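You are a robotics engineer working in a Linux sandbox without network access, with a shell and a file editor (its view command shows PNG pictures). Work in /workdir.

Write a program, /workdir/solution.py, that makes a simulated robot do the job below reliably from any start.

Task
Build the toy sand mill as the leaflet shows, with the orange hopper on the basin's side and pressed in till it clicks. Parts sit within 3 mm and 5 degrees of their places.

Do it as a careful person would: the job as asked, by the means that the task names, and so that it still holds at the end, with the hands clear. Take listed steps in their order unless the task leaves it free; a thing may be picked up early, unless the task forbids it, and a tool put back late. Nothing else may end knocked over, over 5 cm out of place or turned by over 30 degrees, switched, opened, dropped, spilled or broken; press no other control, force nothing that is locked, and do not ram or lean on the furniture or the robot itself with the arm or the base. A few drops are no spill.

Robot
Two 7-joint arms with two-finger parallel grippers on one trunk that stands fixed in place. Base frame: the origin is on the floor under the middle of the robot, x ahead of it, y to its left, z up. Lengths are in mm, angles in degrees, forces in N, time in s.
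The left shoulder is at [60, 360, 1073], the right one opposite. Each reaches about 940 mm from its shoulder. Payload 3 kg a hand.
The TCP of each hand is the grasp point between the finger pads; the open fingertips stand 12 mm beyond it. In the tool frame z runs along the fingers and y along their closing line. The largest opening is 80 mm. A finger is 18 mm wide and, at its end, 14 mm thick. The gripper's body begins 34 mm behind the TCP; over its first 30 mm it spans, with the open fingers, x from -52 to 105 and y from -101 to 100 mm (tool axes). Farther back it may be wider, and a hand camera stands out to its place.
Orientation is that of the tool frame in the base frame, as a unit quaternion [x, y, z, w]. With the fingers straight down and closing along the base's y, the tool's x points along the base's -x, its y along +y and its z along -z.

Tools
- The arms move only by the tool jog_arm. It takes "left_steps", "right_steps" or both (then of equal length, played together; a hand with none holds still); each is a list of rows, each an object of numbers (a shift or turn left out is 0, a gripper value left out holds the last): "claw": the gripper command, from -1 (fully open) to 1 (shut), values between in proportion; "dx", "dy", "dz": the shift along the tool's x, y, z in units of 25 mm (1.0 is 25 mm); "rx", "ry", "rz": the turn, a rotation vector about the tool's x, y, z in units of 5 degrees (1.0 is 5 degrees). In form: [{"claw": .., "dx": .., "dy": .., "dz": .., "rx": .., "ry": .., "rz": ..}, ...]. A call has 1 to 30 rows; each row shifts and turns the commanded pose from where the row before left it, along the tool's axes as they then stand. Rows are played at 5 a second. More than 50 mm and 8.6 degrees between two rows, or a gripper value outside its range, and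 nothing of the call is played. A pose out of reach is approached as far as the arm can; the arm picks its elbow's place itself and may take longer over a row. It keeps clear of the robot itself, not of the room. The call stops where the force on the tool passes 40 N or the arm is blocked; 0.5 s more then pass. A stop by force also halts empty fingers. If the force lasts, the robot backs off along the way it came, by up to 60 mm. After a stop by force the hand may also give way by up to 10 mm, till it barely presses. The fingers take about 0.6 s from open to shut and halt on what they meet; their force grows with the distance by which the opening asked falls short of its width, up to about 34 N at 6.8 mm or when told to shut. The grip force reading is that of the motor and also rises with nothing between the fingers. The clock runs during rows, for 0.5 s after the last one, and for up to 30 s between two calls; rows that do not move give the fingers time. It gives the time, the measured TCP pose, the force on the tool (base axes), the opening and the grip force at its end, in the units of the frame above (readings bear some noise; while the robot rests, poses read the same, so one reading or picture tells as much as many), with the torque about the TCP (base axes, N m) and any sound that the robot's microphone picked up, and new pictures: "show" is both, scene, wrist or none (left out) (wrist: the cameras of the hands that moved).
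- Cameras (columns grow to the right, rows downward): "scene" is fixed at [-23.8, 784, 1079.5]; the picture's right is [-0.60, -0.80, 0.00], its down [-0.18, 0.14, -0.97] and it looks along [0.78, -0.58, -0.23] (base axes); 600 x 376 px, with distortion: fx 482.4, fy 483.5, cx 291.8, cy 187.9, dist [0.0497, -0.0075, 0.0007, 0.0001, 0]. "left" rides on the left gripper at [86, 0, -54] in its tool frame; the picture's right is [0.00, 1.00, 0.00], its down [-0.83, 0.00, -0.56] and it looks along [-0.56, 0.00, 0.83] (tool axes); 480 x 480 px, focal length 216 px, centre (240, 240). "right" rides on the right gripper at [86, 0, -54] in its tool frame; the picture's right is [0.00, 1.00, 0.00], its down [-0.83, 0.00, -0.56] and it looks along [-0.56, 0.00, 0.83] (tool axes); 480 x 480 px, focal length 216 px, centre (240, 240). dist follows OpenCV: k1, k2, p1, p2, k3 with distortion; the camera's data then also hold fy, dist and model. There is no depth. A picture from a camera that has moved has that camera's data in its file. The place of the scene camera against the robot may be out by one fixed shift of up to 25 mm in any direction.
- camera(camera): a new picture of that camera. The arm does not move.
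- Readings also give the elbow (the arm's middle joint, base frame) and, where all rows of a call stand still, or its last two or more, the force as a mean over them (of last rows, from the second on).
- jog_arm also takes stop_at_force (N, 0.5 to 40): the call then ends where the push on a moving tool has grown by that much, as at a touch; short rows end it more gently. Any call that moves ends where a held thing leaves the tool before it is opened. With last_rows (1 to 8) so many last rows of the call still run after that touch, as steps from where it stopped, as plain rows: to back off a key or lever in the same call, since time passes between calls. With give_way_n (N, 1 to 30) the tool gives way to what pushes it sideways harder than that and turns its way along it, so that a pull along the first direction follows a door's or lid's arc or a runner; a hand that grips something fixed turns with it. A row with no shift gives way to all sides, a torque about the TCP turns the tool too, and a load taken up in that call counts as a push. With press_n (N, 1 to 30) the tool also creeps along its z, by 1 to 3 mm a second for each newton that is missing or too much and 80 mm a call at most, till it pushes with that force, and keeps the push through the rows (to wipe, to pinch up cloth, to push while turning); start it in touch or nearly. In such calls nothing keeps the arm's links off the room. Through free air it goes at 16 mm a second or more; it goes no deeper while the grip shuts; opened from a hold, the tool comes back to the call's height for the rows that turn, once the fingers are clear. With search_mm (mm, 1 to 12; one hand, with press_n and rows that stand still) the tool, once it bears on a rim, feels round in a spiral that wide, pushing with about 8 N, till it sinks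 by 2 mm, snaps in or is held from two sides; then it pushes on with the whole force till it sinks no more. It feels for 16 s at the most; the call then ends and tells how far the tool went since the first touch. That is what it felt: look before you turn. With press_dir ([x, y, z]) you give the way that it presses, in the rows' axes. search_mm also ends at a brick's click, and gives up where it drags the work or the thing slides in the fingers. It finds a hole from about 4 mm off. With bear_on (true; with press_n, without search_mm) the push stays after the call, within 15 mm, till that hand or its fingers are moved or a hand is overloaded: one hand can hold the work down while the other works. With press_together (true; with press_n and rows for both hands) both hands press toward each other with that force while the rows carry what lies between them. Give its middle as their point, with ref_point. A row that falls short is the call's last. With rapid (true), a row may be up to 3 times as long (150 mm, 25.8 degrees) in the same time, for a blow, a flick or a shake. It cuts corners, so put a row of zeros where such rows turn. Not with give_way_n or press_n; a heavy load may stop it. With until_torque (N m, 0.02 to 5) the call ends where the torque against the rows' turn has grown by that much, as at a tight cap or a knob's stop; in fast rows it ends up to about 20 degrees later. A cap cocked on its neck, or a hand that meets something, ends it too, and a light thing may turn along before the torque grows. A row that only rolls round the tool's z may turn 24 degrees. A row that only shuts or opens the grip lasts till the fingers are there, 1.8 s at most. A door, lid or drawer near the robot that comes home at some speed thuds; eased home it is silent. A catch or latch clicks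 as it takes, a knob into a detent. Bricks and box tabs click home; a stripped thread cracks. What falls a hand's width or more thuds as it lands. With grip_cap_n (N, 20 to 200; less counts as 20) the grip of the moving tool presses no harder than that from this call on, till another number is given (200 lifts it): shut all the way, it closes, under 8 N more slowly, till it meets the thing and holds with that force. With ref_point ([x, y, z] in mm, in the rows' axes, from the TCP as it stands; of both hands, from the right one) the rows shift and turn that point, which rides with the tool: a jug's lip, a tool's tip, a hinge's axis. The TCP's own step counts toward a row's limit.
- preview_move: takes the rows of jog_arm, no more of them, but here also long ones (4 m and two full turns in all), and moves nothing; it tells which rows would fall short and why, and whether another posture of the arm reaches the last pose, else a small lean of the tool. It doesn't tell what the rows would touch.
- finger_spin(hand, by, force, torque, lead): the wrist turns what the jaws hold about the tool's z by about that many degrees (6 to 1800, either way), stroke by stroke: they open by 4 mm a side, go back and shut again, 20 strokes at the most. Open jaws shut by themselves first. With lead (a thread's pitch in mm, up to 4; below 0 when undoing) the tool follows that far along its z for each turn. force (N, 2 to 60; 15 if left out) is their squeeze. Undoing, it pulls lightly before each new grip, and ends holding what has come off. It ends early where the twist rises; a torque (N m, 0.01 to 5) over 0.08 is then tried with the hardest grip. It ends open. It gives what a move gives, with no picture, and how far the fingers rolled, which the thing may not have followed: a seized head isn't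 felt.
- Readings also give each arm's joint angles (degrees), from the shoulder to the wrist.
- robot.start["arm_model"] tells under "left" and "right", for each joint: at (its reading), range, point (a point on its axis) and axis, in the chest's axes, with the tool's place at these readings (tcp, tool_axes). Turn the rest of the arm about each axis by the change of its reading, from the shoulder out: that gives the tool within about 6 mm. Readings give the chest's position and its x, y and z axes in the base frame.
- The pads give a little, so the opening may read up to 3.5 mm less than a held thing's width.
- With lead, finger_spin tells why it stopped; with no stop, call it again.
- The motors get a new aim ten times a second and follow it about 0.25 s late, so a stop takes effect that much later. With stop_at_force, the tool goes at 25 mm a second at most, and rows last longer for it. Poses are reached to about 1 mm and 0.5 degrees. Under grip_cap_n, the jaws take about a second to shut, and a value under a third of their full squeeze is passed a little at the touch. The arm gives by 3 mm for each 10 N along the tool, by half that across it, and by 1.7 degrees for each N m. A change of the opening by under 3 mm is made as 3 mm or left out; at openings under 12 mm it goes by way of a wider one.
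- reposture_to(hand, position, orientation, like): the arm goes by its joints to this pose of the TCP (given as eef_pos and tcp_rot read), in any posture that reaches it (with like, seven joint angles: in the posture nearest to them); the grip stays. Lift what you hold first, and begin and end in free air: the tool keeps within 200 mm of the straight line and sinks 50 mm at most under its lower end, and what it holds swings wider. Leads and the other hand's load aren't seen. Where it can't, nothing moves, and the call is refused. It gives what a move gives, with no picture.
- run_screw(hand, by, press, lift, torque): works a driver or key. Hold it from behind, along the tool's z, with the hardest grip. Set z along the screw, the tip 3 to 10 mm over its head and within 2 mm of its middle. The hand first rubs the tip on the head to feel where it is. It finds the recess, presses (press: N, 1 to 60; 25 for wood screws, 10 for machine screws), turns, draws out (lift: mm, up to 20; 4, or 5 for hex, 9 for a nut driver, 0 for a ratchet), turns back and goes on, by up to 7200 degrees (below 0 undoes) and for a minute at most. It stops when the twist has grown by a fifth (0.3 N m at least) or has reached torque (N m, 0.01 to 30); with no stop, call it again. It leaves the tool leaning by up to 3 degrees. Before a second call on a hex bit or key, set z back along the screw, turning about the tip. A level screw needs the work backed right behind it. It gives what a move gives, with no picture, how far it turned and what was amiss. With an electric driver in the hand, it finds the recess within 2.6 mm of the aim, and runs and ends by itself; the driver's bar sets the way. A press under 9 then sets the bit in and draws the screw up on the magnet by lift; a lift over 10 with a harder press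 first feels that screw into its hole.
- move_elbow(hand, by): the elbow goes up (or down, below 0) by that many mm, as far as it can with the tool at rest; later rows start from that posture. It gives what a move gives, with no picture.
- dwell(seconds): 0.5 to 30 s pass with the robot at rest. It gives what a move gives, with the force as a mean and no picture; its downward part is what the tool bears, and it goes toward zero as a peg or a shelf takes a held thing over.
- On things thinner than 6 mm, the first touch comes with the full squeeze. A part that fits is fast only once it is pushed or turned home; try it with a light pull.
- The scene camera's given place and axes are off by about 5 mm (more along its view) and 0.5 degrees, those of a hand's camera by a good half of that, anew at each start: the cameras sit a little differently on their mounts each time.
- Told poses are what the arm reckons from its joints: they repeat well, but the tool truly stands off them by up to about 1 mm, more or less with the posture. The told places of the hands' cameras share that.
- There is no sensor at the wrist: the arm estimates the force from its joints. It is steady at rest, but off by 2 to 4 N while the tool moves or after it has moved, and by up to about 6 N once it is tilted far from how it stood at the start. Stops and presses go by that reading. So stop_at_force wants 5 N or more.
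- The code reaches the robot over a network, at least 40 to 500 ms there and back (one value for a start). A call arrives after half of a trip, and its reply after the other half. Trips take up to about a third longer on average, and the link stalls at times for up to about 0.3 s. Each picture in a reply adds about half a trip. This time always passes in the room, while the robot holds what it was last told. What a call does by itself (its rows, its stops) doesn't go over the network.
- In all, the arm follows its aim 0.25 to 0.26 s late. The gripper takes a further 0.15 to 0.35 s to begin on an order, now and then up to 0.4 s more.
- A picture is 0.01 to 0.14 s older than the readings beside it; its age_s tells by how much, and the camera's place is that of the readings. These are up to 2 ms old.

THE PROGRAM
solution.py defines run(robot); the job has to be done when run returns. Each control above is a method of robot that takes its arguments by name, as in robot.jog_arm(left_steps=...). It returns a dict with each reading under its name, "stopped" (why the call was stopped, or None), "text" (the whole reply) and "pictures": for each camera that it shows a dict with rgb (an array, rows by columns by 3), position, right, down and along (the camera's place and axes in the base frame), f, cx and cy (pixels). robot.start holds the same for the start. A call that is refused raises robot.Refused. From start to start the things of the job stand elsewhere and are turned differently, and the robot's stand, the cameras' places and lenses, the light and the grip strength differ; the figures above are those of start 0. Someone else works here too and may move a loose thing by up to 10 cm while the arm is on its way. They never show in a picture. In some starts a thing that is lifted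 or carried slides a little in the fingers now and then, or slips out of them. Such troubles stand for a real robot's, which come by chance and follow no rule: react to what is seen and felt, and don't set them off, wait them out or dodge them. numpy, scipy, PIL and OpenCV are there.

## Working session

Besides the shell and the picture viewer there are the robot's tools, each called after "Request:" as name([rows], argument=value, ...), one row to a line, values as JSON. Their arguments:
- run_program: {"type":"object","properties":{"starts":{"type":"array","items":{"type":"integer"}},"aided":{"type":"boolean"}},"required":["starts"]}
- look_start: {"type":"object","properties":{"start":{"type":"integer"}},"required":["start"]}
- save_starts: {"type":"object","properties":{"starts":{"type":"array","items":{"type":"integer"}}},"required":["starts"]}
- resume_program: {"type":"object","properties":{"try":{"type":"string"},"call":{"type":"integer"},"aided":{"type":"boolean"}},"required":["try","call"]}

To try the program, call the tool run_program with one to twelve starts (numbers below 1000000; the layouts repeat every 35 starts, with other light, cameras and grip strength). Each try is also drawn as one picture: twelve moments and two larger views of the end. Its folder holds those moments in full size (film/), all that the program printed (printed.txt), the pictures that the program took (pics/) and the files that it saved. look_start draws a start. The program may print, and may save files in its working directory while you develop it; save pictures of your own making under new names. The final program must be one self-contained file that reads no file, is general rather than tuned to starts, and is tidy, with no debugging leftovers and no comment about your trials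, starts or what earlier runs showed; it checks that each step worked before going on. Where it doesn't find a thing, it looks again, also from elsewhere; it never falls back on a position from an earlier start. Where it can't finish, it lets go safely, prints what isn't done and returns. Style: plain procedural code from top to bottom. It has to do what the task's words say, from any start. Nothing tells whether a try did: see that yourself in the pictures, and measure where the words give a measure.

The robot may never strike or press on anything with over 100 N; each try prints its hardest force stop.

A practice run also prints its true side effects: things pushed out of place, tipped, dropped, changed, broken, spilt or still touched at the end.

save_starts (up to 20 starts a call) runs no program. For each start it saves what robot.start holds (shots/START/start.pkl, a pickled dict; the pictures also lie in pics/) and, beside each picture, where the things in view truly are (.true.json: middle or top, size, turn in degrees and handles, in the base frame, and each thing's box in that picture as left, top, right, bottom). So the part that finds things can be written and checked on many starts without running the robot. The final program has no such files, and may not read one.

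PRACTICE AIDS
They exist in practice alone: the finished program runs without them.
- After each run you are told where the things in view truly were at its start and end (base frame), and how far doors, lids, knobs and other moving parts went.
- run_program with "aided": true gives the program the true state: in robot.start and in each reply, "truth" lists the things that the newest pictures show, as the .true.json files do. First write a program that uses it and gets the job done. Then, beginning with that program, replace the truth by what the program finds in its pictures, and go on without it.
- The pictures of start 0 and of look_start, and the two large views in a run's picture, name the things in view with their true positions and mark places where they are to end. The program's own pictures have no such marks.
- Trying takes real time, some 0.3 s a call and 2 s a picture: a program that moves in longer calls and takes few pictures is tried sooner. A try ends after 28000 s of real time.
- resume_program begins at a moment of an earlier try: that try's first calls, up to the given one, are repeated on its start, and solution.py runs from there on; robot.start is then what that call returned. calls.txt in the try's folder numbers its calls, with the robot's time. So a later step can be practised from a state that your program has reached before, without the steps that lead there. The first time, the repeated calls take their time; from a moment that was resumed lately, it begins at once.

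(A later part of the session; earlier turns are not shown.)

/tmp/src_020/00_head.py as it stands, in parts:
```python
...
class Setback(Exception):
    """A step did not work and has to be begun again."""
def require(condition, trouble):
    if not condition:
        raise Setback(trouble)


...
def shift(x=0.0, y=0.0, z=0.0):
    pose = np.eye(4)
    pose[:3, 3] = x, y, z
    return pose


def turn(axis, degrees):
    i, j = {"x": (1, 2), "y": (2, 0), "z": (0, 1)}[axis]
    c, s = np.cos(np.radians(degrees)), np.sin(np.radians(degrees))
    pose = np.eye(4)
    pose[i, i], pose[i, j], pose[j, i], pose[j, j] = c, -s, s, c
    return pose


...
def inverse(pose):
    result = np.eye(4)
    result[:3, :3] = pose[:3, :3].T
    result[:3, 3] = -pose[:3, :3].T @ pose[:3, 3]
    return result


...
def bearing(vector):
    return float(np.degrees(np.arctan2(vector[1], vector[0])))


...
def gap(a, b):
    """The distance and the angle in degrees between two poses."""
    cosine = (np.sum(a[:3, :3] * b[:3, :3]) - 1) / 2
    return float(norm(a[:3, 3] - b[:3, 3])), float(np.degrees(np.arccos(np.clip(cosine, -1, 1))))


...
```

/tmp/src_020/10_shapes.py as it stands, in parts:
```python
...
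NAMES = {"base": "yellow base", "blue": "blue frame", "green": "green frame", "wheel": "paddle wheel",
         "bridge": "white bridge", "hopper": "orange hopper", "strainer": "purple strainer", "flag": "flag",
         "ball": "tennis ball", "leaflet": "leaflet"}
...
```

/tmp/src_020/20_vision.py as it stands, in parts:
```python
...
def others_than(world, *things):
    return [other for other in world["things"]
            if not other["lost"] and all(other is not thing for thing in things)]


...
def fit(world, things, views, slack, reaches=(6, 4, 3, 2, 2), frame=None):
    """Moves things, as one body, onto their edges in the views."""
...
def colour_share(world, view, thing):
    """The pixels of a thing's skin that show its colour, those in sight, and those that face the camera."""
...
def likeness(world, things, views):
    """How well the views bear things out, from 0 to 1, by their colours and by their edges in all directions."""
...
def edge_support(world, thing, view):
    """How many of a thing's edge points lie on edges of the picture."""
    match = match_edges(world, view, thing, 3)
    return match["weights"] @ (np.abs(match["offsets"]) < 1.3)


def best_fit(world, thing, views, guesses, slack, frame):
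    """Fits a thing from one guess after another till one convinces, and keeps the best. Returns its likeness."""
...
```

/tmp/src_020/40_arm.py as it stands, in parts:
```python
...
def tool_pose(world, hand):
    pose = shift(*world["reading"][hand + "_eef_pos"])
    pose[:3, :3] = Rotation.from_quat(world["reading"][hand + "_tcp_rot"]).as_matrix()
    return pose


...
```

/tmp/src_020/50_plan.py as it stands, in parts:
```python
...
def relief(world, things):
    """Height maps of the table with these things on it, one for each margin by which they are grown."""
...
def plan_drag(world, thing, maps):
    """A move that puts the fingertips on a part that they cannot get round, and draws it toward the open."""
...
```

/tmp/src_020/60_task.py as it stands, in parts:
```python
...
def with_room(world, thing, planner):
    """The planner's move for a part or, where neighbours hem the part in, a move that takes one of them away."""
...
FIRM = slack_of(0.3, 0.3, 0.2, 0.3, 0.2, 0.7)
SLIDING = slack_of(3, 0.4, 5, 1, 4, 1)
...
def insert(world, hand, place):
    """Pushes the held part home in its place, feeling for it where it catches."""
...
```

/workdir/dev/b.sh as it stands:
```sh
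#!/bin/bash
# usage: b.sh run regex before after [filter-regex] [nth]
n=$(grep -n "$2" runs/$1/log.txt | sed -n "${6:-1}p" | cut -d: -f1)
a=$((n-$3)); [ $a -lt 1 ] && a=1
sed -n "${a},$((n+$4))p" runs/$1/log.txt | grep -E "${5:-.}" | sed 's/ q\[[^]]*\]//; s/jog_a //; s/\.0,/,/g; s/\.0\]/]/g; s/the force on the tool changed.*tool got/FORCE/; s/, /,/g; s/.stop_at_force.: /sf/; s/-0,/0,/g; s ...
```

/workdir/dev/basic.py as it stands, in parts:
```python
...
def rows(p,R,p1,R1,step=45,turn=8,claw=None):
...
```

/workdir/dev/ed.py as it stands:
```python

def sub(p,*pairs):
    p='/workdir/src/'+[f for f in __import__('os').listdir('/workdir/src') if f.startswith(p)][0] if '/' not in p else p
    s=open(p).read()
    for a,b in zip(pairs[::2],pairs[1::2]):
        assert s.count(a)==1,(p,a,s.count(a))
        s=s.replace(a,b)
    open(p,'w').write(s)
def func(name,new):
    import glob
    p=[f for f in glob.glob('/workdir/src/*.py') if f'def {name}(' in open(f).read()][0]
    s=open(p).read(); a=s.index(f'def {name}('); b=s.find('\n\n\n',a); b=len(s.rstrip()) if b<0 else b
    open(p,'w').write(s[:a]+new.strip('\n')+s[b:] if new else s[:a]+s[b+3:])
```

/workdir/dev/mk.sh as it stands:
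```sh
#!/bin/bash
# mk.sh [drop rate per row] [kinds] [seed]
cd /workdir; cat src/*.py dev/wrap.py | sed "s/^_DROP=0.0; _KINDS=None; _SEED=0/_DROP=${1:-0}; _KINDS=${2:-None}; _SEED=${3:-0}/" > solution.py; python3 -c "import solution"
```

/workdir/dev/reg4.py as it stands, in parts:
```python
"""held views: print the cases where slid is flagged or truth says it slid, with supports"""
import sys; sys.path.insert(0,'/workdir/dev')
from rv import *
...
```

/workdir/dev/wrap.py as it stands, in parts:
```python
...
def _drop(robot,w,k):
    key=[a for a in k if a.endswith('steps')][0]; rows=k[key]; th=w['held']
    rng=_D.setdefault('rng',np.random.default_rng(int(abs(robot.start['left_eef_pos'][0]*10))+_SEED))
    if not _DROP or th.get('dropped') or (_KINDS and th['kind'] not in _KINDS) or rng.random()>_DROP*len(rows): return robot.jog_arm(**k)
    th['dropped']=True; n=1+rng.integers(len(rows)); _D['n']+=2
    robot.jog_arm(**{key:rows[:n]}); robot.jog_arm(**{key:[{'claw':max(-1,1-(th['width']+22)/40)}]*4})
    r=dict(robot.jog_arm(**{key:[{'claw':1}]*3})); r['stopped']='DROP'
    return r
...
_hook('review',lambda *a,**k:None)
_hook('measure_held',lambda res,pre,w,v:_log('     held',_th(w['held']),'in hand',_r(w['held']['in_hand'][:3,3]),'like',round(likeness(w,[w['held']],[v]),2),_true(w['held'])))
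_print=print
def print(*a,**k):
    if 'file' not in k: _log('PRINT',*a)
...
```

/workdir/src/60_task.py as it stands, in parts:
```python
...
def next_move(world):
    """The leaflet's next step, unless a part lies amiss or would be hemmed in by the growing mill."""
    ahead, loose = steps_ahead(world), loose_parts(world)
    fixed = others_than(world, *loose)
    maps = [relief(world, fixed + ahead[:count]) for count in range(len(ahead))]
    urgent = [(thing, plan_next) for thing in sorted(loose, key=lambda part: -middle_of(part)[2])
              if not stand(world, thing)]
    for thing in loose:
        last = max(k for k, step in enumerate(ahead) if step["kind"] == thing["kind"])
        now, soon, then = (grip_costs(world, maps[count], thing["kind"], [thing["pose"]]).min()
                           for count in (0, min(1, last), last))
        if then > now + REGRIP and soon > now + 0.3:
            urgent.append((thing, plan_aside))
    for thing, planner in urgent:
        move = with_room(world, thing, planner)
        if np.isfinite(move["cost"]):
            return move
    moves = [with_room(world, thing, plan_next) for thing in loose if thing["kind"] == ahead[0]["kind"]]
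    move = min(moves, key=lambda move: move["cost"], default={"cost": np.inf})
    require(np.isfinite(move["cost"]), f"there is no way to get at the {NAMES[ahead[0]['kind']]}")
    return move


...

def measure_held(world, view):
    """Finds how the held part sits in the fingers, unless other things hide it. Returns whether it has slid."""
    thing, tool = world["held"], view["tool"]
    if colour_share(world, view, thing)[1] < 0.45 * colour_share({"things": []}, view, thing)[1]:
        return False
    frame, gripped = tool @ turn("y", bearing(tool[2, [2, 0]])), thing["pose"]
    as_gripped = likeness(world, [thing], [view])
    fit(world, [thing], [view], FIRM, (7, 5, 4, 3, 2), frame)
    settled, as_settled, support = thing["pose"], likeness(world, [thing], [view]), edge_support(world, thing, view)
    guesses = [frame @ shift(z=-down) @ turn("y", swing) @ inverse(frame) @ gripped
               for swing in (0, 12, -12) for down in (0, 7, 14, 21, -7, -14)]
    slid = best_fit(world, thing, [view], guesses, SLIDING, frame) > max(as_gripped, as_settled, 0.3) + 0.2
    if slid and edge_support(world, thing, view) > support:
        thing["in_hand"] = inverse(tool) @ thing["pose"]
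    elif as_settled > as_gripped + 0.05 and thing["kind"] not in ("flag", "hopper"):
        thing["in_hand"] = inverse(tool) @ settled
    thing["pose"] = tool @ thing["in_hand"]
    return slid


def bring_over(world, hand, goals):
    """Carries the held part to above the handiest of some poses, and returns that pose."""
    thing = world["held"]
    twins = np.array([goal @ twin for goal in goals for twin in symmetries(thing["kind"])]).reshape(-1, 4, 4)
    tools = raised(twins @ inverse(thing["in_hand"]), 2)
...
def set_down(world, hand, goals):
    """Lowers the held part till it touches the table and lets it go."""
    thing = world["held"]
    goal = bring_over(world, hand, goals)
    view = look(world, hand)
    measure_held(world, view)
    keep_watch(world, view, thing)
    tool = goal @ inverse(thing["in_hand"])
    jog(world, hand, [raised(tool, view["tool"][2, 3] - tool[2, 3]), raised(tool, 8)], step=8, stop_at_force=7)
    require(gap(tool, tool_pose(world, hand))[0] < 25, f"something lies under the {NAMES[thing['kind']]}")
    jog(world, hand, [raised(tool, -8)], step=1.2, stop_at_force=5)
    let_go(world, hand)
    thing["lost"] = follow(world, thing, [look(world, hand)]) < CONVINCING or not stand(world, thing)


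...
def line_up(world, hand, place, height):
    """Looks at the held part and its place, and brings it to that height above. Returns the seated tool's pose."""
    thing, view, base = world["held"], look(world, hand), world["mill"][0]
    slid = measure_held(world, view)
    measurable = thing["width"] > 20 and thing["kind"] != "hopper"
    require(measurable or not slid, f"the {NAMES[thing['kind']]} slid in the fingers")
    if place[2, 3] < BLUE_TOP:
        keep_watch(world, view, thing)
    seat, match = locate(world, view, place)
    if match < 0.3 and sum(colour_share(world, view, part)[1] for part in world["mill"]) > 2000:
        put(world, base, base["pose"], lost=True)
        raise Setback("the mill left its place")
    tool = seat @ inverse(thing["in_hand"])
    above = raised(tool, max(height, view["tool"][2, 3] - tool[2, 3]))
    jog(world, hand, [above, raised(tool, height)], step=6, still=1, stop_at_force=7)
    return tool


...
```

```bash
cd /workdir && export OMP_NUM_THREADS=1 OPENBLAS_NUM_THREADS=1 && cat > /tmp/e.py <<'E'
import sys; sys.path.insert(0,'/workdir/dev')
from ed import *
sub('60','''    moves = [with_room(world, thing, plan_next) for thing in loose if thing["kind"] == ahead[0]["kind"]]
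    move = min(moves, key=lambda move: move["cost"], default={"cost": np.inf})
    require(np.isfinite(move["cost"]), f"there is no way to get at the {NAMES[ahead[0]['kind']]}")
    return move
''','''    due, name = [thing for thing in loose if thing["kind"] == ahead[0]["kind"]], NAMES[ahead[0]["kind"]]
    require(due, f"the {name} is not in sight")
    move = min((with_room(world, thing, plan_next) for thing in due), key=lambda move: move["cost"])
    if np.isinf(move["cost"]):
        for thing in due:
            thing["lost"] = True
        raise Setback(f"there is no way to get at the {name}")
    return move
''')
sub('/workdir/dev/wrap.py','''    if not _DROP or th.get('dropped') or (_KINDS and th['kind'] not in _KINDS) or rng.random()>_DROP*len(rows): return robot.jog_arm(**k)
    th['dropped']=True; n=1+rng.integers(len(rows)); _D['n']+=2
''','''    if 'fuse' not in th: th['fuse']=int(rng.integers(2,13)) if rng.random()<_DROP and (not _KINDS or th['kind'] in _KINDS) else 1e9
    n=th['fuse']; th['fuse']-=len(rows)
    if th['fuse']>0: return robot.jog_arm(**k)
    th['fuse']=1e9; _D['n']+=1
''','''    robot.jog_arm(**{key:rows[:n]}); robot.jog_arm(**{key:[{'claw':max(-1,1-(th['width']+22)/40)}]*4})
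''','''    claw=max(-1,1-(th['width']+22)/40)
    robot.jog_arm(**{key:[{**r,'claw':claw} if i>=n-3 else r for i,r in enumerate(rows[:n])]+[{'claw':claw}]*4})
''','''_print=print
''','''_plan_rescue=plan_rescue
def plan_rescue(world,thing):
    if _SEED%2 and not thing.get('dragged'):
        m=plan_drag(world,thing,relief(world,others_than(world,thing)))
        if np.isfinite(m['cost']): thing['dragged']=True; return {**m,'cost':1}
    return _plan_rescue(world,thing)
_print=print
''')
E
python3 /tmp/e.py; bash dev/mk.sh 0.6 None 1
```

```text
(no output)
```

Request:
run_program(starts=[128,129,130,131], aided=true)

```text
start 128: the program ran to its end; ended at 1310 s after 631 calls; force stops 0; side effects: none; picture: runs/021_start128/film.png
truly, at the start (base frame, mm): yellow mill base middle [651.0, 346.0, 752.0], turned -172.0 degrees; blue side frame middle [464.0, 472.0, 775.0], turned -52.0 degrees; blue side frame middle [573.0, 205.0, 775.0], turned -29.0 degrees; red paddle wheel middle [577.0, 666.0, 773.0], turned 178.0 degrees; green side frame middle [529.0, 69.0, 787.0], turned 165.0 degrees; green side frame middle [674.0, 214.0, 787.0], turned 79.0 degrees; red paddle wheel middle [653.0, -100.0, 773.0], turned 159.0 degrees; white bridge middle [637.0, 539.0, 765.0], turned 25.0 degrees; purple strainer middle [637.0, 106.0, 756.0], turned -90.0 degrees; pink flag middle [425.0, 581.0, 782.0], turned 143.0 degrees; orange hopper middle [782.0, 226.0, 766.0], turned 176.0 degrees; tennis ball middle [848.0, 12.0, 776.0], turned 115.0 degrees; black trinket dish middle [848.0, 12.0, 749.0], turned -65.0 degrees
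truly, at the end (base frame, mm): yellow mill base middle [651.0, 346.0, 752.0], turned -171.0 degrees; blue side frame middle [678.0, 379.0, 789.0], turned -171.0 degrees; blue side frame middle [687.0, 322.0, 789.0], turned -171.0 degrees; red paddle wheel middle [683.0, 350.0, 889.0], turned -172.0 degrees; green side frame middle [687.0, 321.0, 861.0], turned -171.0 degrees; green side frame middle [678.0, 379.0, 861.0], turned 9.0 degrees; red paddle wheel middle [683.0, 350.0, 805.0], turned -171.0 degrees; white bridge middle [686.0, 350.0, 923.0], turned -171.0 degrees; purple strainer middle [661.0, 346.0, 997.0], turned -88.0 degrees; pink flag middle [708.0, 353.0, 981.0], turned -171.0 degrees; orange hopper middle [661.0, 347.0, 963.0], turned 156.0 degrees
Setback: the blue frame slipped out of the fingers
Setback: the white bridge slipped out of the fingers
Setback: the paddle wheel slipped out of the fingers
Setback: the paddle wheel slipped out of the fingers
Setback: the green frame slipped out of the fingers
Setback: the hand was stopped on its way
Setback: the orange hopper slipped out of the fingers
Setback: the flag slipped out of the fingers

start 129: the program ran to its end; ended at 1251 s after 670 calls; force stops 0; side effects: none; picture: runs/021_start129/film.png
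truly, at the start (base frame, mm): yellow mill base middle [704.0, 108.0, 752.0], turned -78.0 degrees; blue side frame middle [839.0, 37.0, 775.0], turned 79.0 degrees; blue side frame middle [856.0, 178.0, 775.0], turned 14.0 degrees; red paddle wheel middle [582.0, 284.0, 773.0], turned -57.0 degrees; green side frame middle [567.0, 24.0, 787.0], turned 125.0 degrees; green side frame middle [560.0, -121.0, 787.0], turned -168.0 degrees; red paddle wheel middle [567.0, -291.0, 773.0], turned 68.0 degrees; white bridge middle [805.0, 276.0, 766.0], turned 107.0 degrees; purple strainer middle [663.0, -87.0, 757.0], turned -120.0 degrees; pink flag middle [705.0, 453.0, 783.0], turned -108.0 degrees; orange hopper middle [779.0, -66.0, 767.0], turned 28.0 degrees; tennis ball middle [772.0, -204.0, 777.0], turned 98.0 degrees; black trinket dish middle [772.0, -204.0, 750.0], turned -82.0 degrees
truly, at the end (base frame, mm): yellow mill base middle [703.0, 106.0, 752.0], turned -78.0 degrees; blue side frame middle [669.0, 131.0, 789.0], turned 102.0 degrees; blue side frame middle [725.0, 143.0, 789.0], turned -79.0 degrees; red paddle wheel middle [697.0, 137.0, 805.0], turned -78.0 degrees; green side frame middle [669.0, 130.0, 861.0], turned 102.0 degrees; green side frame middle [726.0, 142.0, 861.0], turned -78.0 degrees; red paddle wheel middle [698.0, 136.0, 889.0], turned -78.0 degrees; white bridge middle [696.0, 139.0, 924.0], turned -78.0 degrees; purple strainer middle [702.0, 114.0, 998.0], turned -116.0 degrees; pink flag middle [691.0, 161.0, 982.0], turned -78.0 degrees; orange hopper middle [702.0, 115.0, 964.0], turned 34.0 degrees
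Setback: the blue frame slipped out of the fingers
Setback: the paddle wheel slipped out of the fingers
Setback: the green frame slipped out of the fingers
Setback: the paddle wheel slipped out of the fingers
Setback: the white bridge left its place
Setback: the white bridge slipped out of the fingers
Setback: the orange hopper slipped out of the fingers
Setback: the purple strainer slipped out of the fingers
Setback: the flag slipped out of the fingers

start 130: the program ran to its end; ended at 550 s after 298 calls; force stops 0; side effects: none; picture: runs/021_start130/film.png
truly, at the start (base frame, mm): yellow mill base middle [675.0, 125.0, 759.0], turned -76.0 degrees; blue side frame middle [554.0, 286.0, 782.0], turned -160.0 degrees; blue side frame middle [700.0, 427.0, 782.0], turned -22.0 degrees; red paddle wheel middle [740.0, 516.0, 780.0], turned 7.0 degrees; green side frame middle [755.0, -285.0, 794.0], turned 78.0 degrees; green side frame middle [608.0, -170.0, 794.0], turned 116.0 degrees; red paddle wheel middle [501.0, -256.0, 780.0], turned -58.0 degrees; white bridge middle [791.0, 293.0, 772.0], turned 47.0 degrees; purple strainer middle [628.0, -25.0, 763.0], turned 137.0 degrees; pink flag middle [826.0, 399.0, 789.0], turned -58.0 degrees; orange hopper middle [808.0, 43.0, 773.0], turned -171.0 degrees; tennis ball middle [759.0, -122.0, 783.0], turned 48.0 degrees; black trinket dish middle [759.0, -122.0, 756.0], turned -132.0 degrees
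truly, at the end (base frame, mm): yellow mill base middle [675.0, 124.0, 759.0], turned -77.0 degrees; blue side frame middle [697.0, 162.0, 796.0], turned -77.0 degrees; blue side frame middle [640.0, 148.0, 796.0], turned 103.0 degrees; red paddle wheel middle [668.0, 154.0, 812.0], turned -76.0 degrees; green side frame middle [535.0, -43.0, 794.0], turned -1.0 degrees; green side frame middle [697.0, 161.0, 868.0], turned 103.0 degrees; red paddle wheel middle [501.0, -256.0, 780.0], turned -58.0 degrees; white bridge middle [791.0, 293.0, 772.0], turned 47.0 degrees; purple strainer middle [628.0, -25.0, 763.0], turned 137.0 degrees; pink flag middle [826.0, 399.0, 789.0], turned -58.0 degrees; orange hopper middle [808.0, 43.0, 773.0], turned -171.0 degrees
Setback: the blue frame slipped out of the fingers
Setback: the green frame slipped out of the fingers
Setback: the hand was stopped on its way up
Setback: the hand was stopped on its way
Setback: something lies under the green frame
Setback: something lies under the green frame
Setback: something lies under the green frame
Setback: something lies under the green frame
Setback: something lies under the green frame
Setback: something lies under the green frame
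Setback: something lies under the green frame
Setback: something lies under the green frame
Setback: something lies under the green frame
Not done: the green frame is not in its place.
Not done: the paddle wheel is not in its place.
Not done: the white bridge is not in its place.
Not done: the orange hopper is not in its place.
Not done: the purple strainer is not in its place.
Not done: the flag is not in its place.

start 131: the program ran to its end; ended at 1075 s after 537 calls; force stops 0; side effects: none; picture: runs/021_start131/film.png
truly, at the start (base frame, mm): yellow mill base middle [710.0, 55.0, 759.0], turned 7.0 degrees; blue side frame middle [594.0, 118.0, 782.0], turned 15.0 degrees; blue side frame middle [507.0, -24.0, 782.0], turned 170.0 degrees; red paddle wheel middle [533.0, 238.0, 780.0], turned -46.0 degrees; green side frame middle [645.0, -183.0, 794.0], turned 139.0 degrees; green side frame middle [775.0, -245.0, 794.0], turned 81.0 degrees; red paddle wheel middle [678.0, -320.0, 780.0], turned 175.0 degrees; white bridge middle [684.0, 195.0, 772.0], turned -158.0 degrees; purple strainer middle [781.0, -86.0, 763.0], turned 115.0 degrees; pink flag middle [467.0, 379.0, 789.0], turned 170.0 degrees; orange hopper middle [532.0, -103.0, 773.0], turned -4.0 degrees; sand mill leaflet middle [986.0, 165.0, 879.0], turned -88.0 degrees
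truly, at the end (base frame, mm): yellow mill base middle [711.0, 53.0, 759.0], turned 7.0 degrees; blue side frame middle [684.0, 20.0, 796.0], turned -172.0 degrees; blue side frame middle [676.0, 78.0, 796.0], turned -172.0 degrees; red paddle wheel middle [680.0, 49.0, 812.0], turned -173.0 degrees; green side frame middle [684.0, 21.0, 868.0], turned -173.0 degrees; green side frame middle [677.0, 78.0, 868.0], turned 7.0 degrees; red paddle wheel middle [681.0, 49.0, 896.0], turned -173.0 degrees; white bridge middle [678.0, 49.0, 930.0], turned 7.0 degrees; purple strainer middle [702.0, 52.0, 1005.0], turned 117.0 degrees; pink flag middle [656.0, 45.0, 988.0], turned 7.0 degrees; orange hopper middle [703.0, 52.0, 971.0], turned -11.0 degrees
Setback: the blue frame slipped out of the fingers
Setback: the paddle wheel slipped out of the fingers
Setback: the paddle wheel slipped out of the fingers
Setback: the green frame slipped out of the fingers
Setback: the green frame slipped out of the fingers
Setback: the white bridge slipped out of the fingers
Setback: the orange hopper slipped out of the fingers
Setback: the purple strainer slipped out of the fingers
```

```bash
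cd /workdir; bash dev/b.sh 021_start130 "stopped on its way up" 5 42 "PLAN|PRINT|held|^[0-9]+ (jog|PIC)" | cut -c1-200 | head -30; echo; for r in 128 129 131; do grep -E -A45 "PLAN drag" runs/021_start$r/log.txt | grep -E "PLAN drag|hunt" | cut -c1-150; done
```

```text
188 l set_fingers<pick_up  t356.9 p[608.6,-170,811.1] F[-0.12,-0.61,1.44] w52.2 g35.0  
189 l pick_up<make_a_move  t358.1 p[608.4,-169.4,827.5] F[-0.1,-0.9,-0.9] w52.2 g34.7  
190 l travel<bring_over  t359.0 p[608.8,-169.9,837] F[-0.1,0.5,-1.4] w52.2 g0.2  
PRINT Setback: the green frame slipped out of the fingers
191 l travel<park  t360.2 p[608.9,-169.8,878.4] F[-0.9,-0.4,-2.5] w42.2 g0.0 stopped in row 3 (left hand): the held thing left the tool; the commanded pose is now the measured one {'stopped in row 3 (
PRINT Setback: the hand was stopped on its way up
192 l travel<park  t361.3 p[608.8,-169.5,899.7] F[-0.5,0.5,-0.7] w0.0 g27.2  
193 l travel<park  t365.1 p[617.4,270.8,1105.2] F[0.13,-0.82,0.4] w79.9 g0.0  
195 l travel<park  t370.0 p[349.5,480.1,1110] F[1.32,-1.17,0.53] w79.9 g0.2  
197 r travel<look_around  t372.5 p[350.1,-480,1102.7] F[1.61,-0.43,1.14] w79.9 g0.1  
198 r travel<look_around  t376.6 p[559.2,-159.8,936.2] F[1.52,-0.23,0.69] w79.9 g0.1  
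200 PIC 47 right look_around<find_again
201 r travel<look_around  t378.9 p[559.4,-160.5,936.3] F[2.5,-0.55,-0.13] w79.9 g0.1  
202 r travel<look_around  t382.4 p[583.5,-213,918] F[1.41,-0.37,-0.22] w79.9 g0.0  
203 PIC 48 right look_around<find_again
204 r travel<look_around  t383.4 p[583.5,-213,918.1] F[1.23,-0.3,-0.13] w79.9 g0.0  
205 r travel<look_around  t386.9 p[640,-208.7,916.7] F[0.76,-0.09,1] w79.9 g0.1  
207 PIC 49 right look_around<find_again
PLAN green mid [612.3,-169.8,794] yaw -68.0 tilt 0.0 left width 52 lean 0 cost 0.0 to [696.6,162.5,820.6] yaw -75.8 tilt 0.0 True
208 r travel<park  t391.5 p[640.6,-208.6,934.1] F[4.3,-0.7,2] w79.9 g0.0  
209 r travel<park  t394.5 p[527.7,-394.6,1065.4] F[2.2,-0.15,0.8] w79.9 g0.1  
210 r travel<park  t397.6 p[350,-479.1,1102.8] F[1.1,-0.8,-0.41] w79.9 g0.0  
211 l travel<pick_up  t398.4 p[349.8,479.9,1116.3] F[-0.9,0.8,-0.9] w79.9 g0.0  
212 l travel<pick_up  t402.2 p[640.4,237.7,1091.3] F[-0.03,0.83,0.8] w65.9 g0.1  
214 l travel<pick_up  t407.4 p[611.9,-170,881] F[-0.17,-0.42,0.04] w65.9 g0.0  
215 PIC 50 left pick_up<make_a_move
216 l pick_up<make_a_move {sf8} t411.2 p[612.6,-170,811.4] F[0.5,-0.8,1.6] w65.9 g0.1  
217 PIC 51 left pick_up<make_a_move
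218 l set_fingers<pick_up  t413.1 p[612.6,-170,811.4] F[0.5,-0.75,1.41] w52.2 g35.0  
219 l pick_up<make_a_move  t414.3 p[612.3,-169.5,827.8] F[-0.2,-1.9,-2.4] w52.2 g35.0  

PLAN drag wheel mid [657.7, -84.9, 771.7] yaw -11.1 tilt 60.0 left [659.3, -71.0, 815.0] yaw 180.0 tilt 180.0 [12.6, 48.4]
     hunt wheel mid [663.4, -64.9, 772.9] yaw 172.3 tilt 0.0 0.91 | true [663.0, -66.0, 773.0] yaw 172.0 tilt 0 z [739.0, 807.0]
PLAN drag hopper mid [729.6, 206.9, 760.1] yaw -143.4 tilt 65.0 left [719.3, 201.6, 809.3] yaw -120.0 tilt 180.0 [-10.4, -48.9]
     hunt hopper mid [759.8, 269.4, 760.8] yaw 108.2 tilt 64.3 0.92 | true [760.0, 268.0, 761.0] yaw 31.0 tilt 64 z [715.0, 806.0]
PLAN drag flag mid [560.6, 561.8, 746.4] yaw -64.8 tilt 90.1 left [539.9, 560.8, 770.7] yaw -75.0 tilt 180.0 [21.6, -45.1]
     hunt flag mid [573.4, 545.4, 750.2] yaw 53.4 tilt 77.8 0.89 | true [574.0, 545.0, 750.0] yaw 55.0 tilt 78 z [722.0, 779.0]
PLAN drag blue mid [878.1, 157.4, 765.6] yaw -35.7 tilt 89.9 left [877.1, 156.7, 804.7] yaw 165.0 tilt 165.0 [-49.6, 6.3]
     hunt blue mid [830.0, 163.9, 766.1] yaw 65.1 tilt 89.8 0.89 | true [831.0, 164.0, 766.0] yaw -179.0 tilt 90 z [740.0, 792.0]
PLAN drag wheel mid [699.1, 355.8, 777.6] yaw 29.4 tilt 90.5 left [698.6, 357.7, 827.2] yaw 180.0 tilt 180.0 [-35.6, -35.1]
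     hunt wheel mid [689.6, 343.7, 773.5] yaw -177.1 tilt 0.1 0.92 | true [691.0, 345.0, 773.0] yaw 3.0 tilt 60 z [724.0, 823.0]
PLAN drag green mid [599.3, 140.3, 747.8] yaw -155.5 tilt 89.9 right [606.1, 136.3, 768.9] yaw 180.0 tilt 165.0 [-42.6, 26.1]
     hunt green mid [559.4, 165.5, 747.8] yaw -155.3 tilt 89.9 0.89 | true [559.0, 166.0, 748.0] yaw -155.0 tilt 90 z [740.0, 756.0]
PLAN drag wheel mid [630.8, -349.3, 772.3] yaw -147.3 tilt 59.9 right [639.2, -360.6, 815.6] yaw 180.0 tilt 180.0 [-20.4, 45.6]
     hunt wheel mid [611.9, -305.4, 772.3] yaw -147.2 tilt 59.9 0.89 | true [612.0, -305.0, 772.0] yaw 33.0 tilt 120 z [724.0, 820.0]
PLAN drag bridge mid [801.7, 218.3, 765.5] yaw 114.0 tilt 0.0 left [798.0, 215.7, 804.5] yaw 60.0 tilt 165.0 [-12.5, 48.4]
     hunt bridge mid [789.1, 264.6, 765.8] yaw 114.1 tilt 0.2 0.97 | true [791.0, 265.0, 766.0] yaw 114.0 tilt 0 z [740.0, 792.0]
PLAN drag wheel mid [505.5, 97.3, 778.7] yaw 169.7 tilt 59.8 left [503.9, 83.3, 822.0] yaw 180.0 tilt 180.0 [9.7, 49.1]
     hunt wheel mid [516.2, 145.3, 778.8] yaw 169.6 tilt 59.7 0.92 | true [516.0, 146.0, 779.0] yaw -134.0 tilt 75 z [723.0, 835.0]
```

```bash
cd /workdir && bash dev/b.sh 021_start130 "lies under" 12 14 "PLAN|PRINT|held|^[0-9]+ (jog|PIC)" | cut -c1-200 | head -18; tail -8 runs/021_start130/log.txt | cut -c1-160
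```

```text
242 PIC 57 right pick_up<make_a_move
243 r set_fingers<pick_up  t461.4 p[755.6,-284.5,812] F[2.43,-0.46,1.39] w52.2 g35.0  
244 r pick_up<make_a_move  t462.6 p[755.4,-283.4,827.7] F[1.5,0.5,-0.4] w52.2 g34.6  
245 r travel<bring_over  t463.5 p[755.1,-284.3,838.6] F[2.8,-0.7,-0.5] w52.2 g34.8  
247 r travel<bring_over  t467.2 p[743.9,-272.9,839.5] F[2.92,0.09,1.63] w50.7 g35.2 DROP 
PRINT Setback: the hand was stopped on its way
248 r travel<bring_over  t468.1 p[743.9,-272.9,839.5] F[2.95,0.14,1.7] w50.7 g34.8  
249 r travel<bring_over  t470.4 p[655,-269.6,839.8] F[4,-1.28,4.2] w50.7 g34.9  
250 PIC 58 right set_down<set_aside
     held green mid [655,-269.4,822] yaw 89.9 tilt 0.1 in hand [16.8,-0.2,63.5] like 0.0 | true [665,-270,794] yaw 88.0 tilt 1 z [746,842]
251 r set_down<set_aside {sf7} t472.2 p[655.1,-269,839.2] F[1.9,-1.7,0.3] w50.7 g34.6 stopped in row 3 (right hand): FORCE"}
PRINT Setback: something lies under the green frame
252 r travel<bring_over  t473.1 p[655.4,-269,839.6] F[1.76,-1.68,0.38] w50.7 g35.6  
253 r travel<bring_over  t475.3 p[624.8,-210.3,839.3] F[3.14,-2.36,1.04] w50.7 g35.6  
254 PIC 59 right set_down<set_aside
     held green mid [624.9,-210,821.4] yaw 89.8 tilt 0.1 in hand [16.8,-0.2,63.5] like 0.0 | true [635,-211,794] yaw 88.0 tilt 1 z [746,842]
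255 r set_down<set_aside {sf7} t477.1 p[625.2,-210.2,839.3] F[2.8,-2.1,1.2] w50.7 g34.7 stopped in row 3 (right hand): FORCE"}
PRINT Setback: something lies under the green frame
298 jog_a r travel<park  t550.1 p[349.2, -479.7, 1102.5] F[1.6, -1.1, 0.49] w79.9 g0.0 q[-20.0, -45.0, -2.0, 154.0, -2.0, 71.0, -21.0]  
PRINT Not done: the green frame is not in its place.
PRINT Not done: the paddle wheel is not in its place.
PRINT Not done: the white bridge is not in its place.
PRINT Not done: the orange hopper is not in its place.
PRINT Not done: the purple strainer is not in its place.
PRINT Not done: the flag is not in its place.
cpu 52.263946292
```

```bash
cd /workdir && export OMP_NUM_THREADS=1 OPENBLAS_NUM_THREADS=1 && cat > /tmp/e.py <<'E'
import sys; sys.path.insert(0,'/workdir/dev')
from ed import *
func('measure_held','''
def measure_held(world, view):
    """Finds how the held part sits in the fingers. Returns whether that is known well enough to build it in."""
    thing, tool = world["held"], view["tool"]
    hidden = colour_share(world, view, thing)[1] < 0.45 * colour_share({"things": []}, view, thing)[1]
    if hidden:
        return True
    frame, gripped = tool @ turn("y", bearing(tool[2, [2, 0]])), thing["pose"]
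    as_gripped = likeness(world, [thing], [view])
    fit(world, [thing], [view], FIRM, (7, 5, 4, 3, 2), frame)
    settled, as_settled, support = thing["pose"], likeness(world, [thing], [view]), edge_support(world, thing, view)
    guesses = [frame @ shift(z=-down) @ turn("y", swing) @ inverse(frame) @ gripped
               for swing in (0, 12, -12) for down in (0, 7, 14, 21, 28, -7, -14)]
    at_best = best_fit(world, thing, [view], guesses, SLIDING, frame)
    slid = at_best > max(as_gripped, as_settled, 0.3) + 0.2
    if slid and edge_support(world, thing, view) > support:
        thing["in_hand"] = inverse(tool) @ thing["pose"]
    elif as_settled > max(as_gripped + 0.05, 0.25) and thing["kind"] not in ("flag", "hopper"):
        thing["in_hand"] = inverse(tool) @ settled
    thing["pose"] = tool @ thing["in_hand"]
    if slid:
        return thing["width"] > 20 and thing["kind"] != "hopper"
    return max(as_gripped, as_settled) > 0.2 or world["setbacks"] > 1
''')
sub('60','''    slid = measure_held(world, view)
    measurable = thing["width"] > 20 and thing["kind"] != "hopper"
    require(measurable or not slid, f"the''','''    require(measure_held(world, view), f"the''',
'''    require(gap(tool, tool_pose(world, hand))[0] < 25, f"something lies under the {NAMES[thing['kind']]}")
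''','''    require(gap(tool, tool_pose(world, hand))[0] < 25 + 5 * world["setbacks"],
            f"something lies under the {NAMES[thing['kind']]}")
''')
sub('/workdir/dev/wrap.py',"r=dict(robot.jog_arm(**{key:[{'claw':1}]*3})); r['stopped']='DROP'","robot.jog_arm(**{key:[{'claw':claw}]*3}); robot.jog_arm(**{key:[{'claw':1}]*3}); _D['n']+=2; r=dict(robot.jog_arm(**{key:[{'claw':1}]*3})); r['stopped']='DROP'")
E
python3 /tmp/e.py; bash dev/mk.sh 0.6 None 2; grep -h "  held " runs/0{17,19,20}*/log.txt | sed 's/.*held \([a-z]*\).*like \([0-9.]*\).*/\1 \2/' | awk '$2<0.3' | sort | uniq -c | tr '\n' ';'
```

```text
      1 flag 0.27;      1 hopper 0.27;
```

Request:
run_program(starts=[132,133,134,135,136,137], aided=true)

```text
start 132: the program ran to its end; ended at 1189 s after 564 calls; force stops 0; side effects: none; picture: runs/022_start132/film.png
truly, at the start (base frame, mm): yellow mill base middle [771.0, -166.0, 750.0], turned 166.0 degrees; blue side frame middle [943.0, 324.0, 773.0], turned -64.0 degrees; blue side frame middle [623.0, -43.0, 773.0], turned 104.0 degrees; red paddle wheel middle [849.0, 32.0, 771.0], turned -116.0 degrees; green side frame middle [515.0, -164.0, 785.0], turned -61.0 degrees; green side frame middle [656.0, -245.0, 785.0], turned -1.0 degrees; red paddle wheel middle [520.0, -275.0, 771.0], turned -168.0 degrees; white bridge middle [771.0, 212.0, 763.0], turned 36.0 degrees; purple strainer middle [695.0, -356.0, 754.0], turned 88.0 degrees; pink flag middle [596.0, 170.0, 780.0], turned -168.0 degrees; orange hopper middle [671.0, 35.0, 764.0], turned 110.0 degrees
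truly, at the end (base frame, mm): yellow mill base middle [770.0, -166.0, 750.0], turned 166.0 degrees; blue side frame middle [807.0, -146.0, 787.0], turned 166.0 degrees; blue side frame middle [794.0, -202.0, 787.0], turned -14.0 degrees; red paddle wheel middle [801.0, -173.0, 887.0], turned 166.0 degrees; green side frame middle [794.0, -202.0, 859.0], turned -13.0 degrees; green side frame middle [807.0, -145.0, 859.0], turned -14.0 degrees; red paddle wheel middle [801.0, -174.0, 803.0], turned -13.0 degrees; white bridge middle [804.0, -174.0, 921.0], turned 166.0 degrees; purple strainer middle [780.0, -168.0, 996.0], turned 89.0 degrees; pink flag middle [826.0, -179.0, 979.0], turned 166.0 degrees; orange hopper middle [780.0, -168.0, 962.0], turned 80.0 degrees
Setback: the blue frame slipped out of the fingers
Setback: the orange hopper left its place
Setback: the orange hopper slipped out of the fingers
Setback: the paddle wheel slipped out of the fingers
Setback: the hand was stopped on its way
Setback: the flag slipped out of the fingers

start 133: the program ran to its end; ended at 897 s after 472 calls; force stops 0; side effects: none; picture: runs/022_start133/film.png
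truly, at the start (base frame, mm): yellow mill base middle [746.0, -43.0, 757.0], turned 17.0 degrees; blue side frame middle [505.0, 17.0, 780.0], turned -92.0 degrees; blue side frame middle [464.0, 382.0, 780.0], turned 51.0 degrees; red paddle wheel middle [559.0, 191.0, 778.0], turned 124.0 degrees; green side frame middle [460.0, -25.0, 792.0], turned 109.0 degrees; green side frame middle [602.0, 21.0, 792.0], turned -121.0 degrees; red paddle wheel middle [593.0, -366.0, 778.0], turned -169.0 degrees; white bridge middle [782.0, 201.0, 771.0], turned -139.0 degrees; purple strainer middle [605.0, -240.0, 762.0], turned -19.0 degrees; pink flag middle [638.0, 339.0, 788.0], turned 73.0 degrees; orange hopper middle [733.0, -180.0, 772.0], turned 168.0 degrees; tennis ball middle [780.0, -306.0, 782.0], turned 99.0 degrees; black trinket dish middle [780.0, -306.0, 755.0], turned -81.0 degrees; sand mill leaflet middle [1006.0, 27.0, 877.0], turned -87.0 degrees
truly, at the end (base frame, mm): yellow mill base middle [745.0, -41.0, 757.0], turned 17.0 degrees; blue side frame middle [724.0, -78.0, 794.0], turned 16.0 degrees; blue side frame middle [707.0, -23.0, 794.0], turned 17.0 degrees; red paddle wheel middle [716.0, -50.0, 894.0], turned 17.0 degrees; green side frame middle [708.0, -23.0, 866.0], turned 17.0 degrees; green side frame middle [725.0, -78.0, 866.0], turned 17.0 degrees; red paddle wheel middle [716.0, -51.0, 810.0], turned -163.0 degrees; white bridge middle [714.0, -52.0, 929.0], turned 17.0 degrees; purple strainer middle [738.0, -44.0, 1003.0], turned -12.0 degrees; pink flag middle [691.0, -59.0, 987.0], turned 18.0 degrees; orange hopper middle [737.0, -44.0, 969.0], turned 163.0 degrees
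Setback: the paddle wheel slipped out of the fingers
Setback: the white bridge left its place
Setback: the white bridge slipped out of the fingers
Setback: the flag slipped out of the fingers

start 134: the program ran to its end; ended at 1119 s after 596 calls; force stops 0; side effects: none; picture: runs/022_start134/film.png
truly, at the start (base frame, mm): yellow mill base middle [603.0, 257.0, 748.0], turned -26.0 degrees; blue side frame middle [482.0, 598.0, 771.0], turned 15.0 degrees; blue side frame middle [569.0, 410.0, 771.0], turned 21.0 degrees; red paddle wheel middle [566.0, 535.0, 769.0], turned -151.0 degrees; green side frame middle [611.0, 107.0, 783.0], turned 24.0 degrees; green side frame middle [557.0, -178.0, 783.0], turned -114.0 degrees; red paddle wheel middle [812.0, 170.0, 769.0], turned -148.0 degrees; white bridge middle [725.0, 544.0, 762.0], turned 69.0 degrees; purple strainer middle [700.0, -36.0, 753.0], turned 15.0 degrees; pink flag middle [440.0, 456.0, 779.0], turned -53.0 degrees; orange hopper middle [769.0, 305.0, 763.0], turned -95.0 degrees; tennis ball middle [822.0, -68.0, 773.0], turned 117.0 degrees; black trinket dish middle [822.0, -68.0, 746.0], turned -63.0 degrees
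truly, at the end (base frame, mm): yellow mill base middle [604.0, 257.0, 748.0], turned -26.0 degrees; blue side frame middle [563.0, 245.0, 785.0], turned 154.0 degrees; blue side frame middle [588.0, 297.0, 785.0], turned -26.0 degrees; red paddle wheel middle [575.0, 271.0, 801.0], turned 155.0 degrees; green side frame middle [563.0, 244.0, 857.0], turned -26.0 degrees; green side frame middle [588.0, 296.0, 857.0], turned -26.0 degrees; red paddle wheel middle [576.0, 270.0, 885.0], turned 154.0 degrees; white bridge middle [573.0, 271.0, 920.0], turned -26.0 degrees; purple strainer middle [595.0, 260.0, 994.0], turned 15.0 degrees; pink flag middle [552.0, 282.0, 978.0], turned -25.0 degrees; orange hopper middle [595.0, 260.0, 960.0], turned -101.0 degrees
Setback: the blue frame slipped out of the fingers
Setback: the paddle wheel slipped out of the fingers
Setback: the green frame slipped out of the fingers
Setback: the green frame slipped out of the fingers
Setback: the paddle wheel slipped out of the fingers
Setback: the white bridge slipped out of the fingers
Setback: the flag slipped out of the fingers

start 135: the program ran to its end; ended at 3214 s after 1319 calls; force stops 0; side effects: none; picture: runs/022_start135/film.png
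truly, at the start (base frame, mm): yellow mill base middle [551.0, 185.0, 750.0], turned -75.0 degrees; blue side frame middle [533.0, 397.0, 773.0], turned -4.0 degrees; blue side frame middle [734.0, 350.0, 773.0], turned -116.0 degrees; red paddle wheel middle [498.0, 517.0, 772.0], turned -32.0 degrees; green side frame middle [862.0, 231.0, 785.0], turned -143.0 degrees; green side frame middle [790.0, 228.0, 785.0], turned 147.0 degrees; red paddle wheel middle [700.0, 117.0, 772.0], turned 132.0 degrees; white bridge middle [773.0, 548.0, 764.0], turned -147.0 degrees; purple strainer middle [728.0, -58.0, 755.0], turned 145.0 degrees; pink flag middle [628.0, 512.0, 781.0], turned -53.0 degrees; orange hopper middle [858.0, 322.0, 765.0], turned -77.0 degrees; tennis ball middle [868.0, 10.0, 775.0], turned 78.0 degrees; black trinket dish middle [868.0, 10.0, 748.0], turned -102.0 degrees
truly, at the end (base frame, mm): yellow mill base middle [549.0, 185.0, 750.0], turned -75.0 degrees; blue side frame middle [569.0, 222.0, 787.0], turned -75.0 degrees; blue side frame middle [513.0, 207.0, 787.0], turned -75.0 degrees; red paddle wheel middle [542.0, 215.0, 888.0], turned -75.0 degrees; green side frame middle [513.0, 208.0, 859.0], turned -75.0 degrees; green side frame middle [569.0, 223.0, 859.0], turned 105.0 degrees; red paddle wheel middle [541.0, 215.0, 804.0], turned 105.0 degrees; white bridge middle [541.0, 218.0, 922.0], turned -75.0 degrees; purple strainer middle [548.0, 194.0, 996.0], turned -122.0 degrees; pink flag middle [659.0, 198.0, 745.0], turned -49.0 degrees; orange hopper middle [547.0, 194.0, 962.0], turned -83.0 degrees
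Setback: the blue frame slipped out of the fingers
Setback: the yellow base left its place
Setback: the hand was stopped on its way
Setback: the hand was stopped on its way
Setback: the hand was stopped on its way
Setback: the purple strainer slipped out of the fingers
Setback: the flag slipped out of the fingers
Setback: the flag left its place
Not done: the flag is not in its place.

start 136: the program ran to its end; ended at 1668 s after 761 calls; force stops 0; side effects: none; picture: runs/022_start136/film.png
truly, at the start (base frame, mm): yellow mill base middle [558.0, 179.0, 758.0], turned -5.0 degrees; blue side frame middle [494.0, 435.0, 781.0], turned -65.0 degrees; blue side frame middle [429.0, 197.0, 781.0], turned -118.0 degrees; red paddle wheel middle [421.0, 310.0, 780.0], turned -166.0 degrees; green side frame middle [461.0, -10.0, 793.0], turned -76.0 degrees; green side frame middle [677.0, 210.0, 793.0], turned -96.0 degrees; red paddle wheel middle [579.0, -211.0, 780.0], turned 160.0 degrees; white bridge middle [589.0, 376.0, 772.0], turned 106.0 degrees; purple strainer middle [741.0, 139.0, 763.0], turned -88.0 degrees; pink flag middle [672.0, 334.0, 789.0], turned -102.0 degrees; orange hopper middle [650.0, 16.0, 773.0], turned 120.0 degrees; tennis ball middle [787.0, -206.0, 783.0], turned 90.0 degrees; black trinket dish middle [787.0, -206.0, 756.0], turned -90.0 degrees; sand mill leaflet middle [947.0, 207.0, 879.0], turned -87.0 degrees
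truly, at the end (base frame, mm): yellow mill base middle [559.0, 180.0, 758.0], turned -6.0 degrees; blue side frame middle [525.0, 154.0, 795.0], turned -6.0 degrees; blue side frame middle [531.0, 212.0, 795.0], turned 174.0 degrees; red paddle wheel middle [528.0, 183.0, 811.0], turned 174.0 degrees; green side frame middle [531.0, 212.0, 867.0], turned 175.0 degrees; green side frame middle [525.0, 154.0, 867.0], turned 175.0 degrees; red paddle wheel middle [528.0, 182.0, 895.0], turned -6.0 degrees; white bridge middle [526.0, 183.0, 930.0], turned -6.0 degrees; purple strainer middle [550.0, 180.0, 1004.0], turned -89.0 degrees; pink flag middle [502.0, 186.0, 988.0], turned -7.0 degrees; orange hopper middle [550.0, 180.0, 970.0], turned 114.0 degrees
Setback: the blue frame slipped out of the fingers
Setback: the blue frame slipped out of the fingers
Setback: the white bridge slipped out of the fingers
Setback: the blue frame slipped out of the fingers
Setback: the blue frame slipped out of the fingers
Setback: the blue frame left its place
Setback: the paddle wheel slipped out of the fingers
Setback: the green frame slipped out of the fingers
Setback: the paddle wheel slipped out of the fingers
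Setback: the flag slipped out of the fingers
Setback: the flag left its place

start 137: the program ran to its end; ended at 1227 s after 645 calls; force stops 0; side effects: none; picture: runs/022_start137/film.png
truly, at the start (base frame, mm): yellow mill base middle [671.0, 118.0, 748.0], turned 120.0 degrees; blue side frame middle [478.0, 46.0, 771.0], turned 49.0 degrees; blue side frame middle [464.0, -39.0, 771.0], turned 162.0 degrees; red paddle wheel middle [557.0, 373.0, 769.0], turned 63.0 degrees; green side frame middle [569.0, -65.0, 783.0], turned 64.0 degrees; green side frame middle [651.0, -63.0, 783.0], turned 138.0 degrees; red paddle wheel middle [610.0, -300.0, 769.0], turned -108.0 degrees; white bridge middle [764.0, -57.0, 761.0], turned -22.0 degrees; purple strainer middle [527.0, -164.0, 752.0], turned 171.0 degrees; pink flag middle [718.0, 337.0, 778.0], turned 43.0 degrees; orange hopper middle [448.0, -337.0, 762.0], turned 54.0 degrees; tennis ball middle [758.0, -399.0, 772.0], turned 53.0 degrees
truly, at the end (base frame, mm): yellow mill base middle [670.0, 119.0, 748.0], turned 120.0 degrees; blue side frame middle [661.0, 77.0, 785.0], turned 120.0 degrees; blue side frame middle [711.0, 105.0, 785.0], turned 119.0 degrees; red paddle wheel middle [687.0, 91.0, 885.0], turned 120.0 degrees; green side frame middle [661.0, 76.0, 857.0], turned -60.0 degrees; green side frame middle [711.0, 105.0, 857.0], turned 119.0 degrees; red paddle wheel middle [686.0, 91.0, 801.0], turned -60.0 degrees; white bridge middle [688.0, 88.0, 919.0], turned 120.0 degrees; purple strainer middle [675.0, 109.0, 994.0], turned 175.0 degrees; pink flag middle [700.0, 68.0, 977.0], turned 120.0 degrees; orange hopper middle [676.0, 110.0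, 960.0], turned 56.0 degrees
Setback: the green frame slipped out of the fingers
Setback: the blue frame slipped out of the fingers
Setback: the paddle wheel left its place
Setback: the paddle wheel slipped out of the fingers
Setback: the green frame slipped out of the fingers
Setback: the white bridge slipped out of the fingers
Setback: the paddle wheel slipped out of the fingers
Setback: the orange hopper slipped out of the fingers
Setback: the purple strainer slipped out of the fingers
Setback: the flag slipped out of the fingers
```

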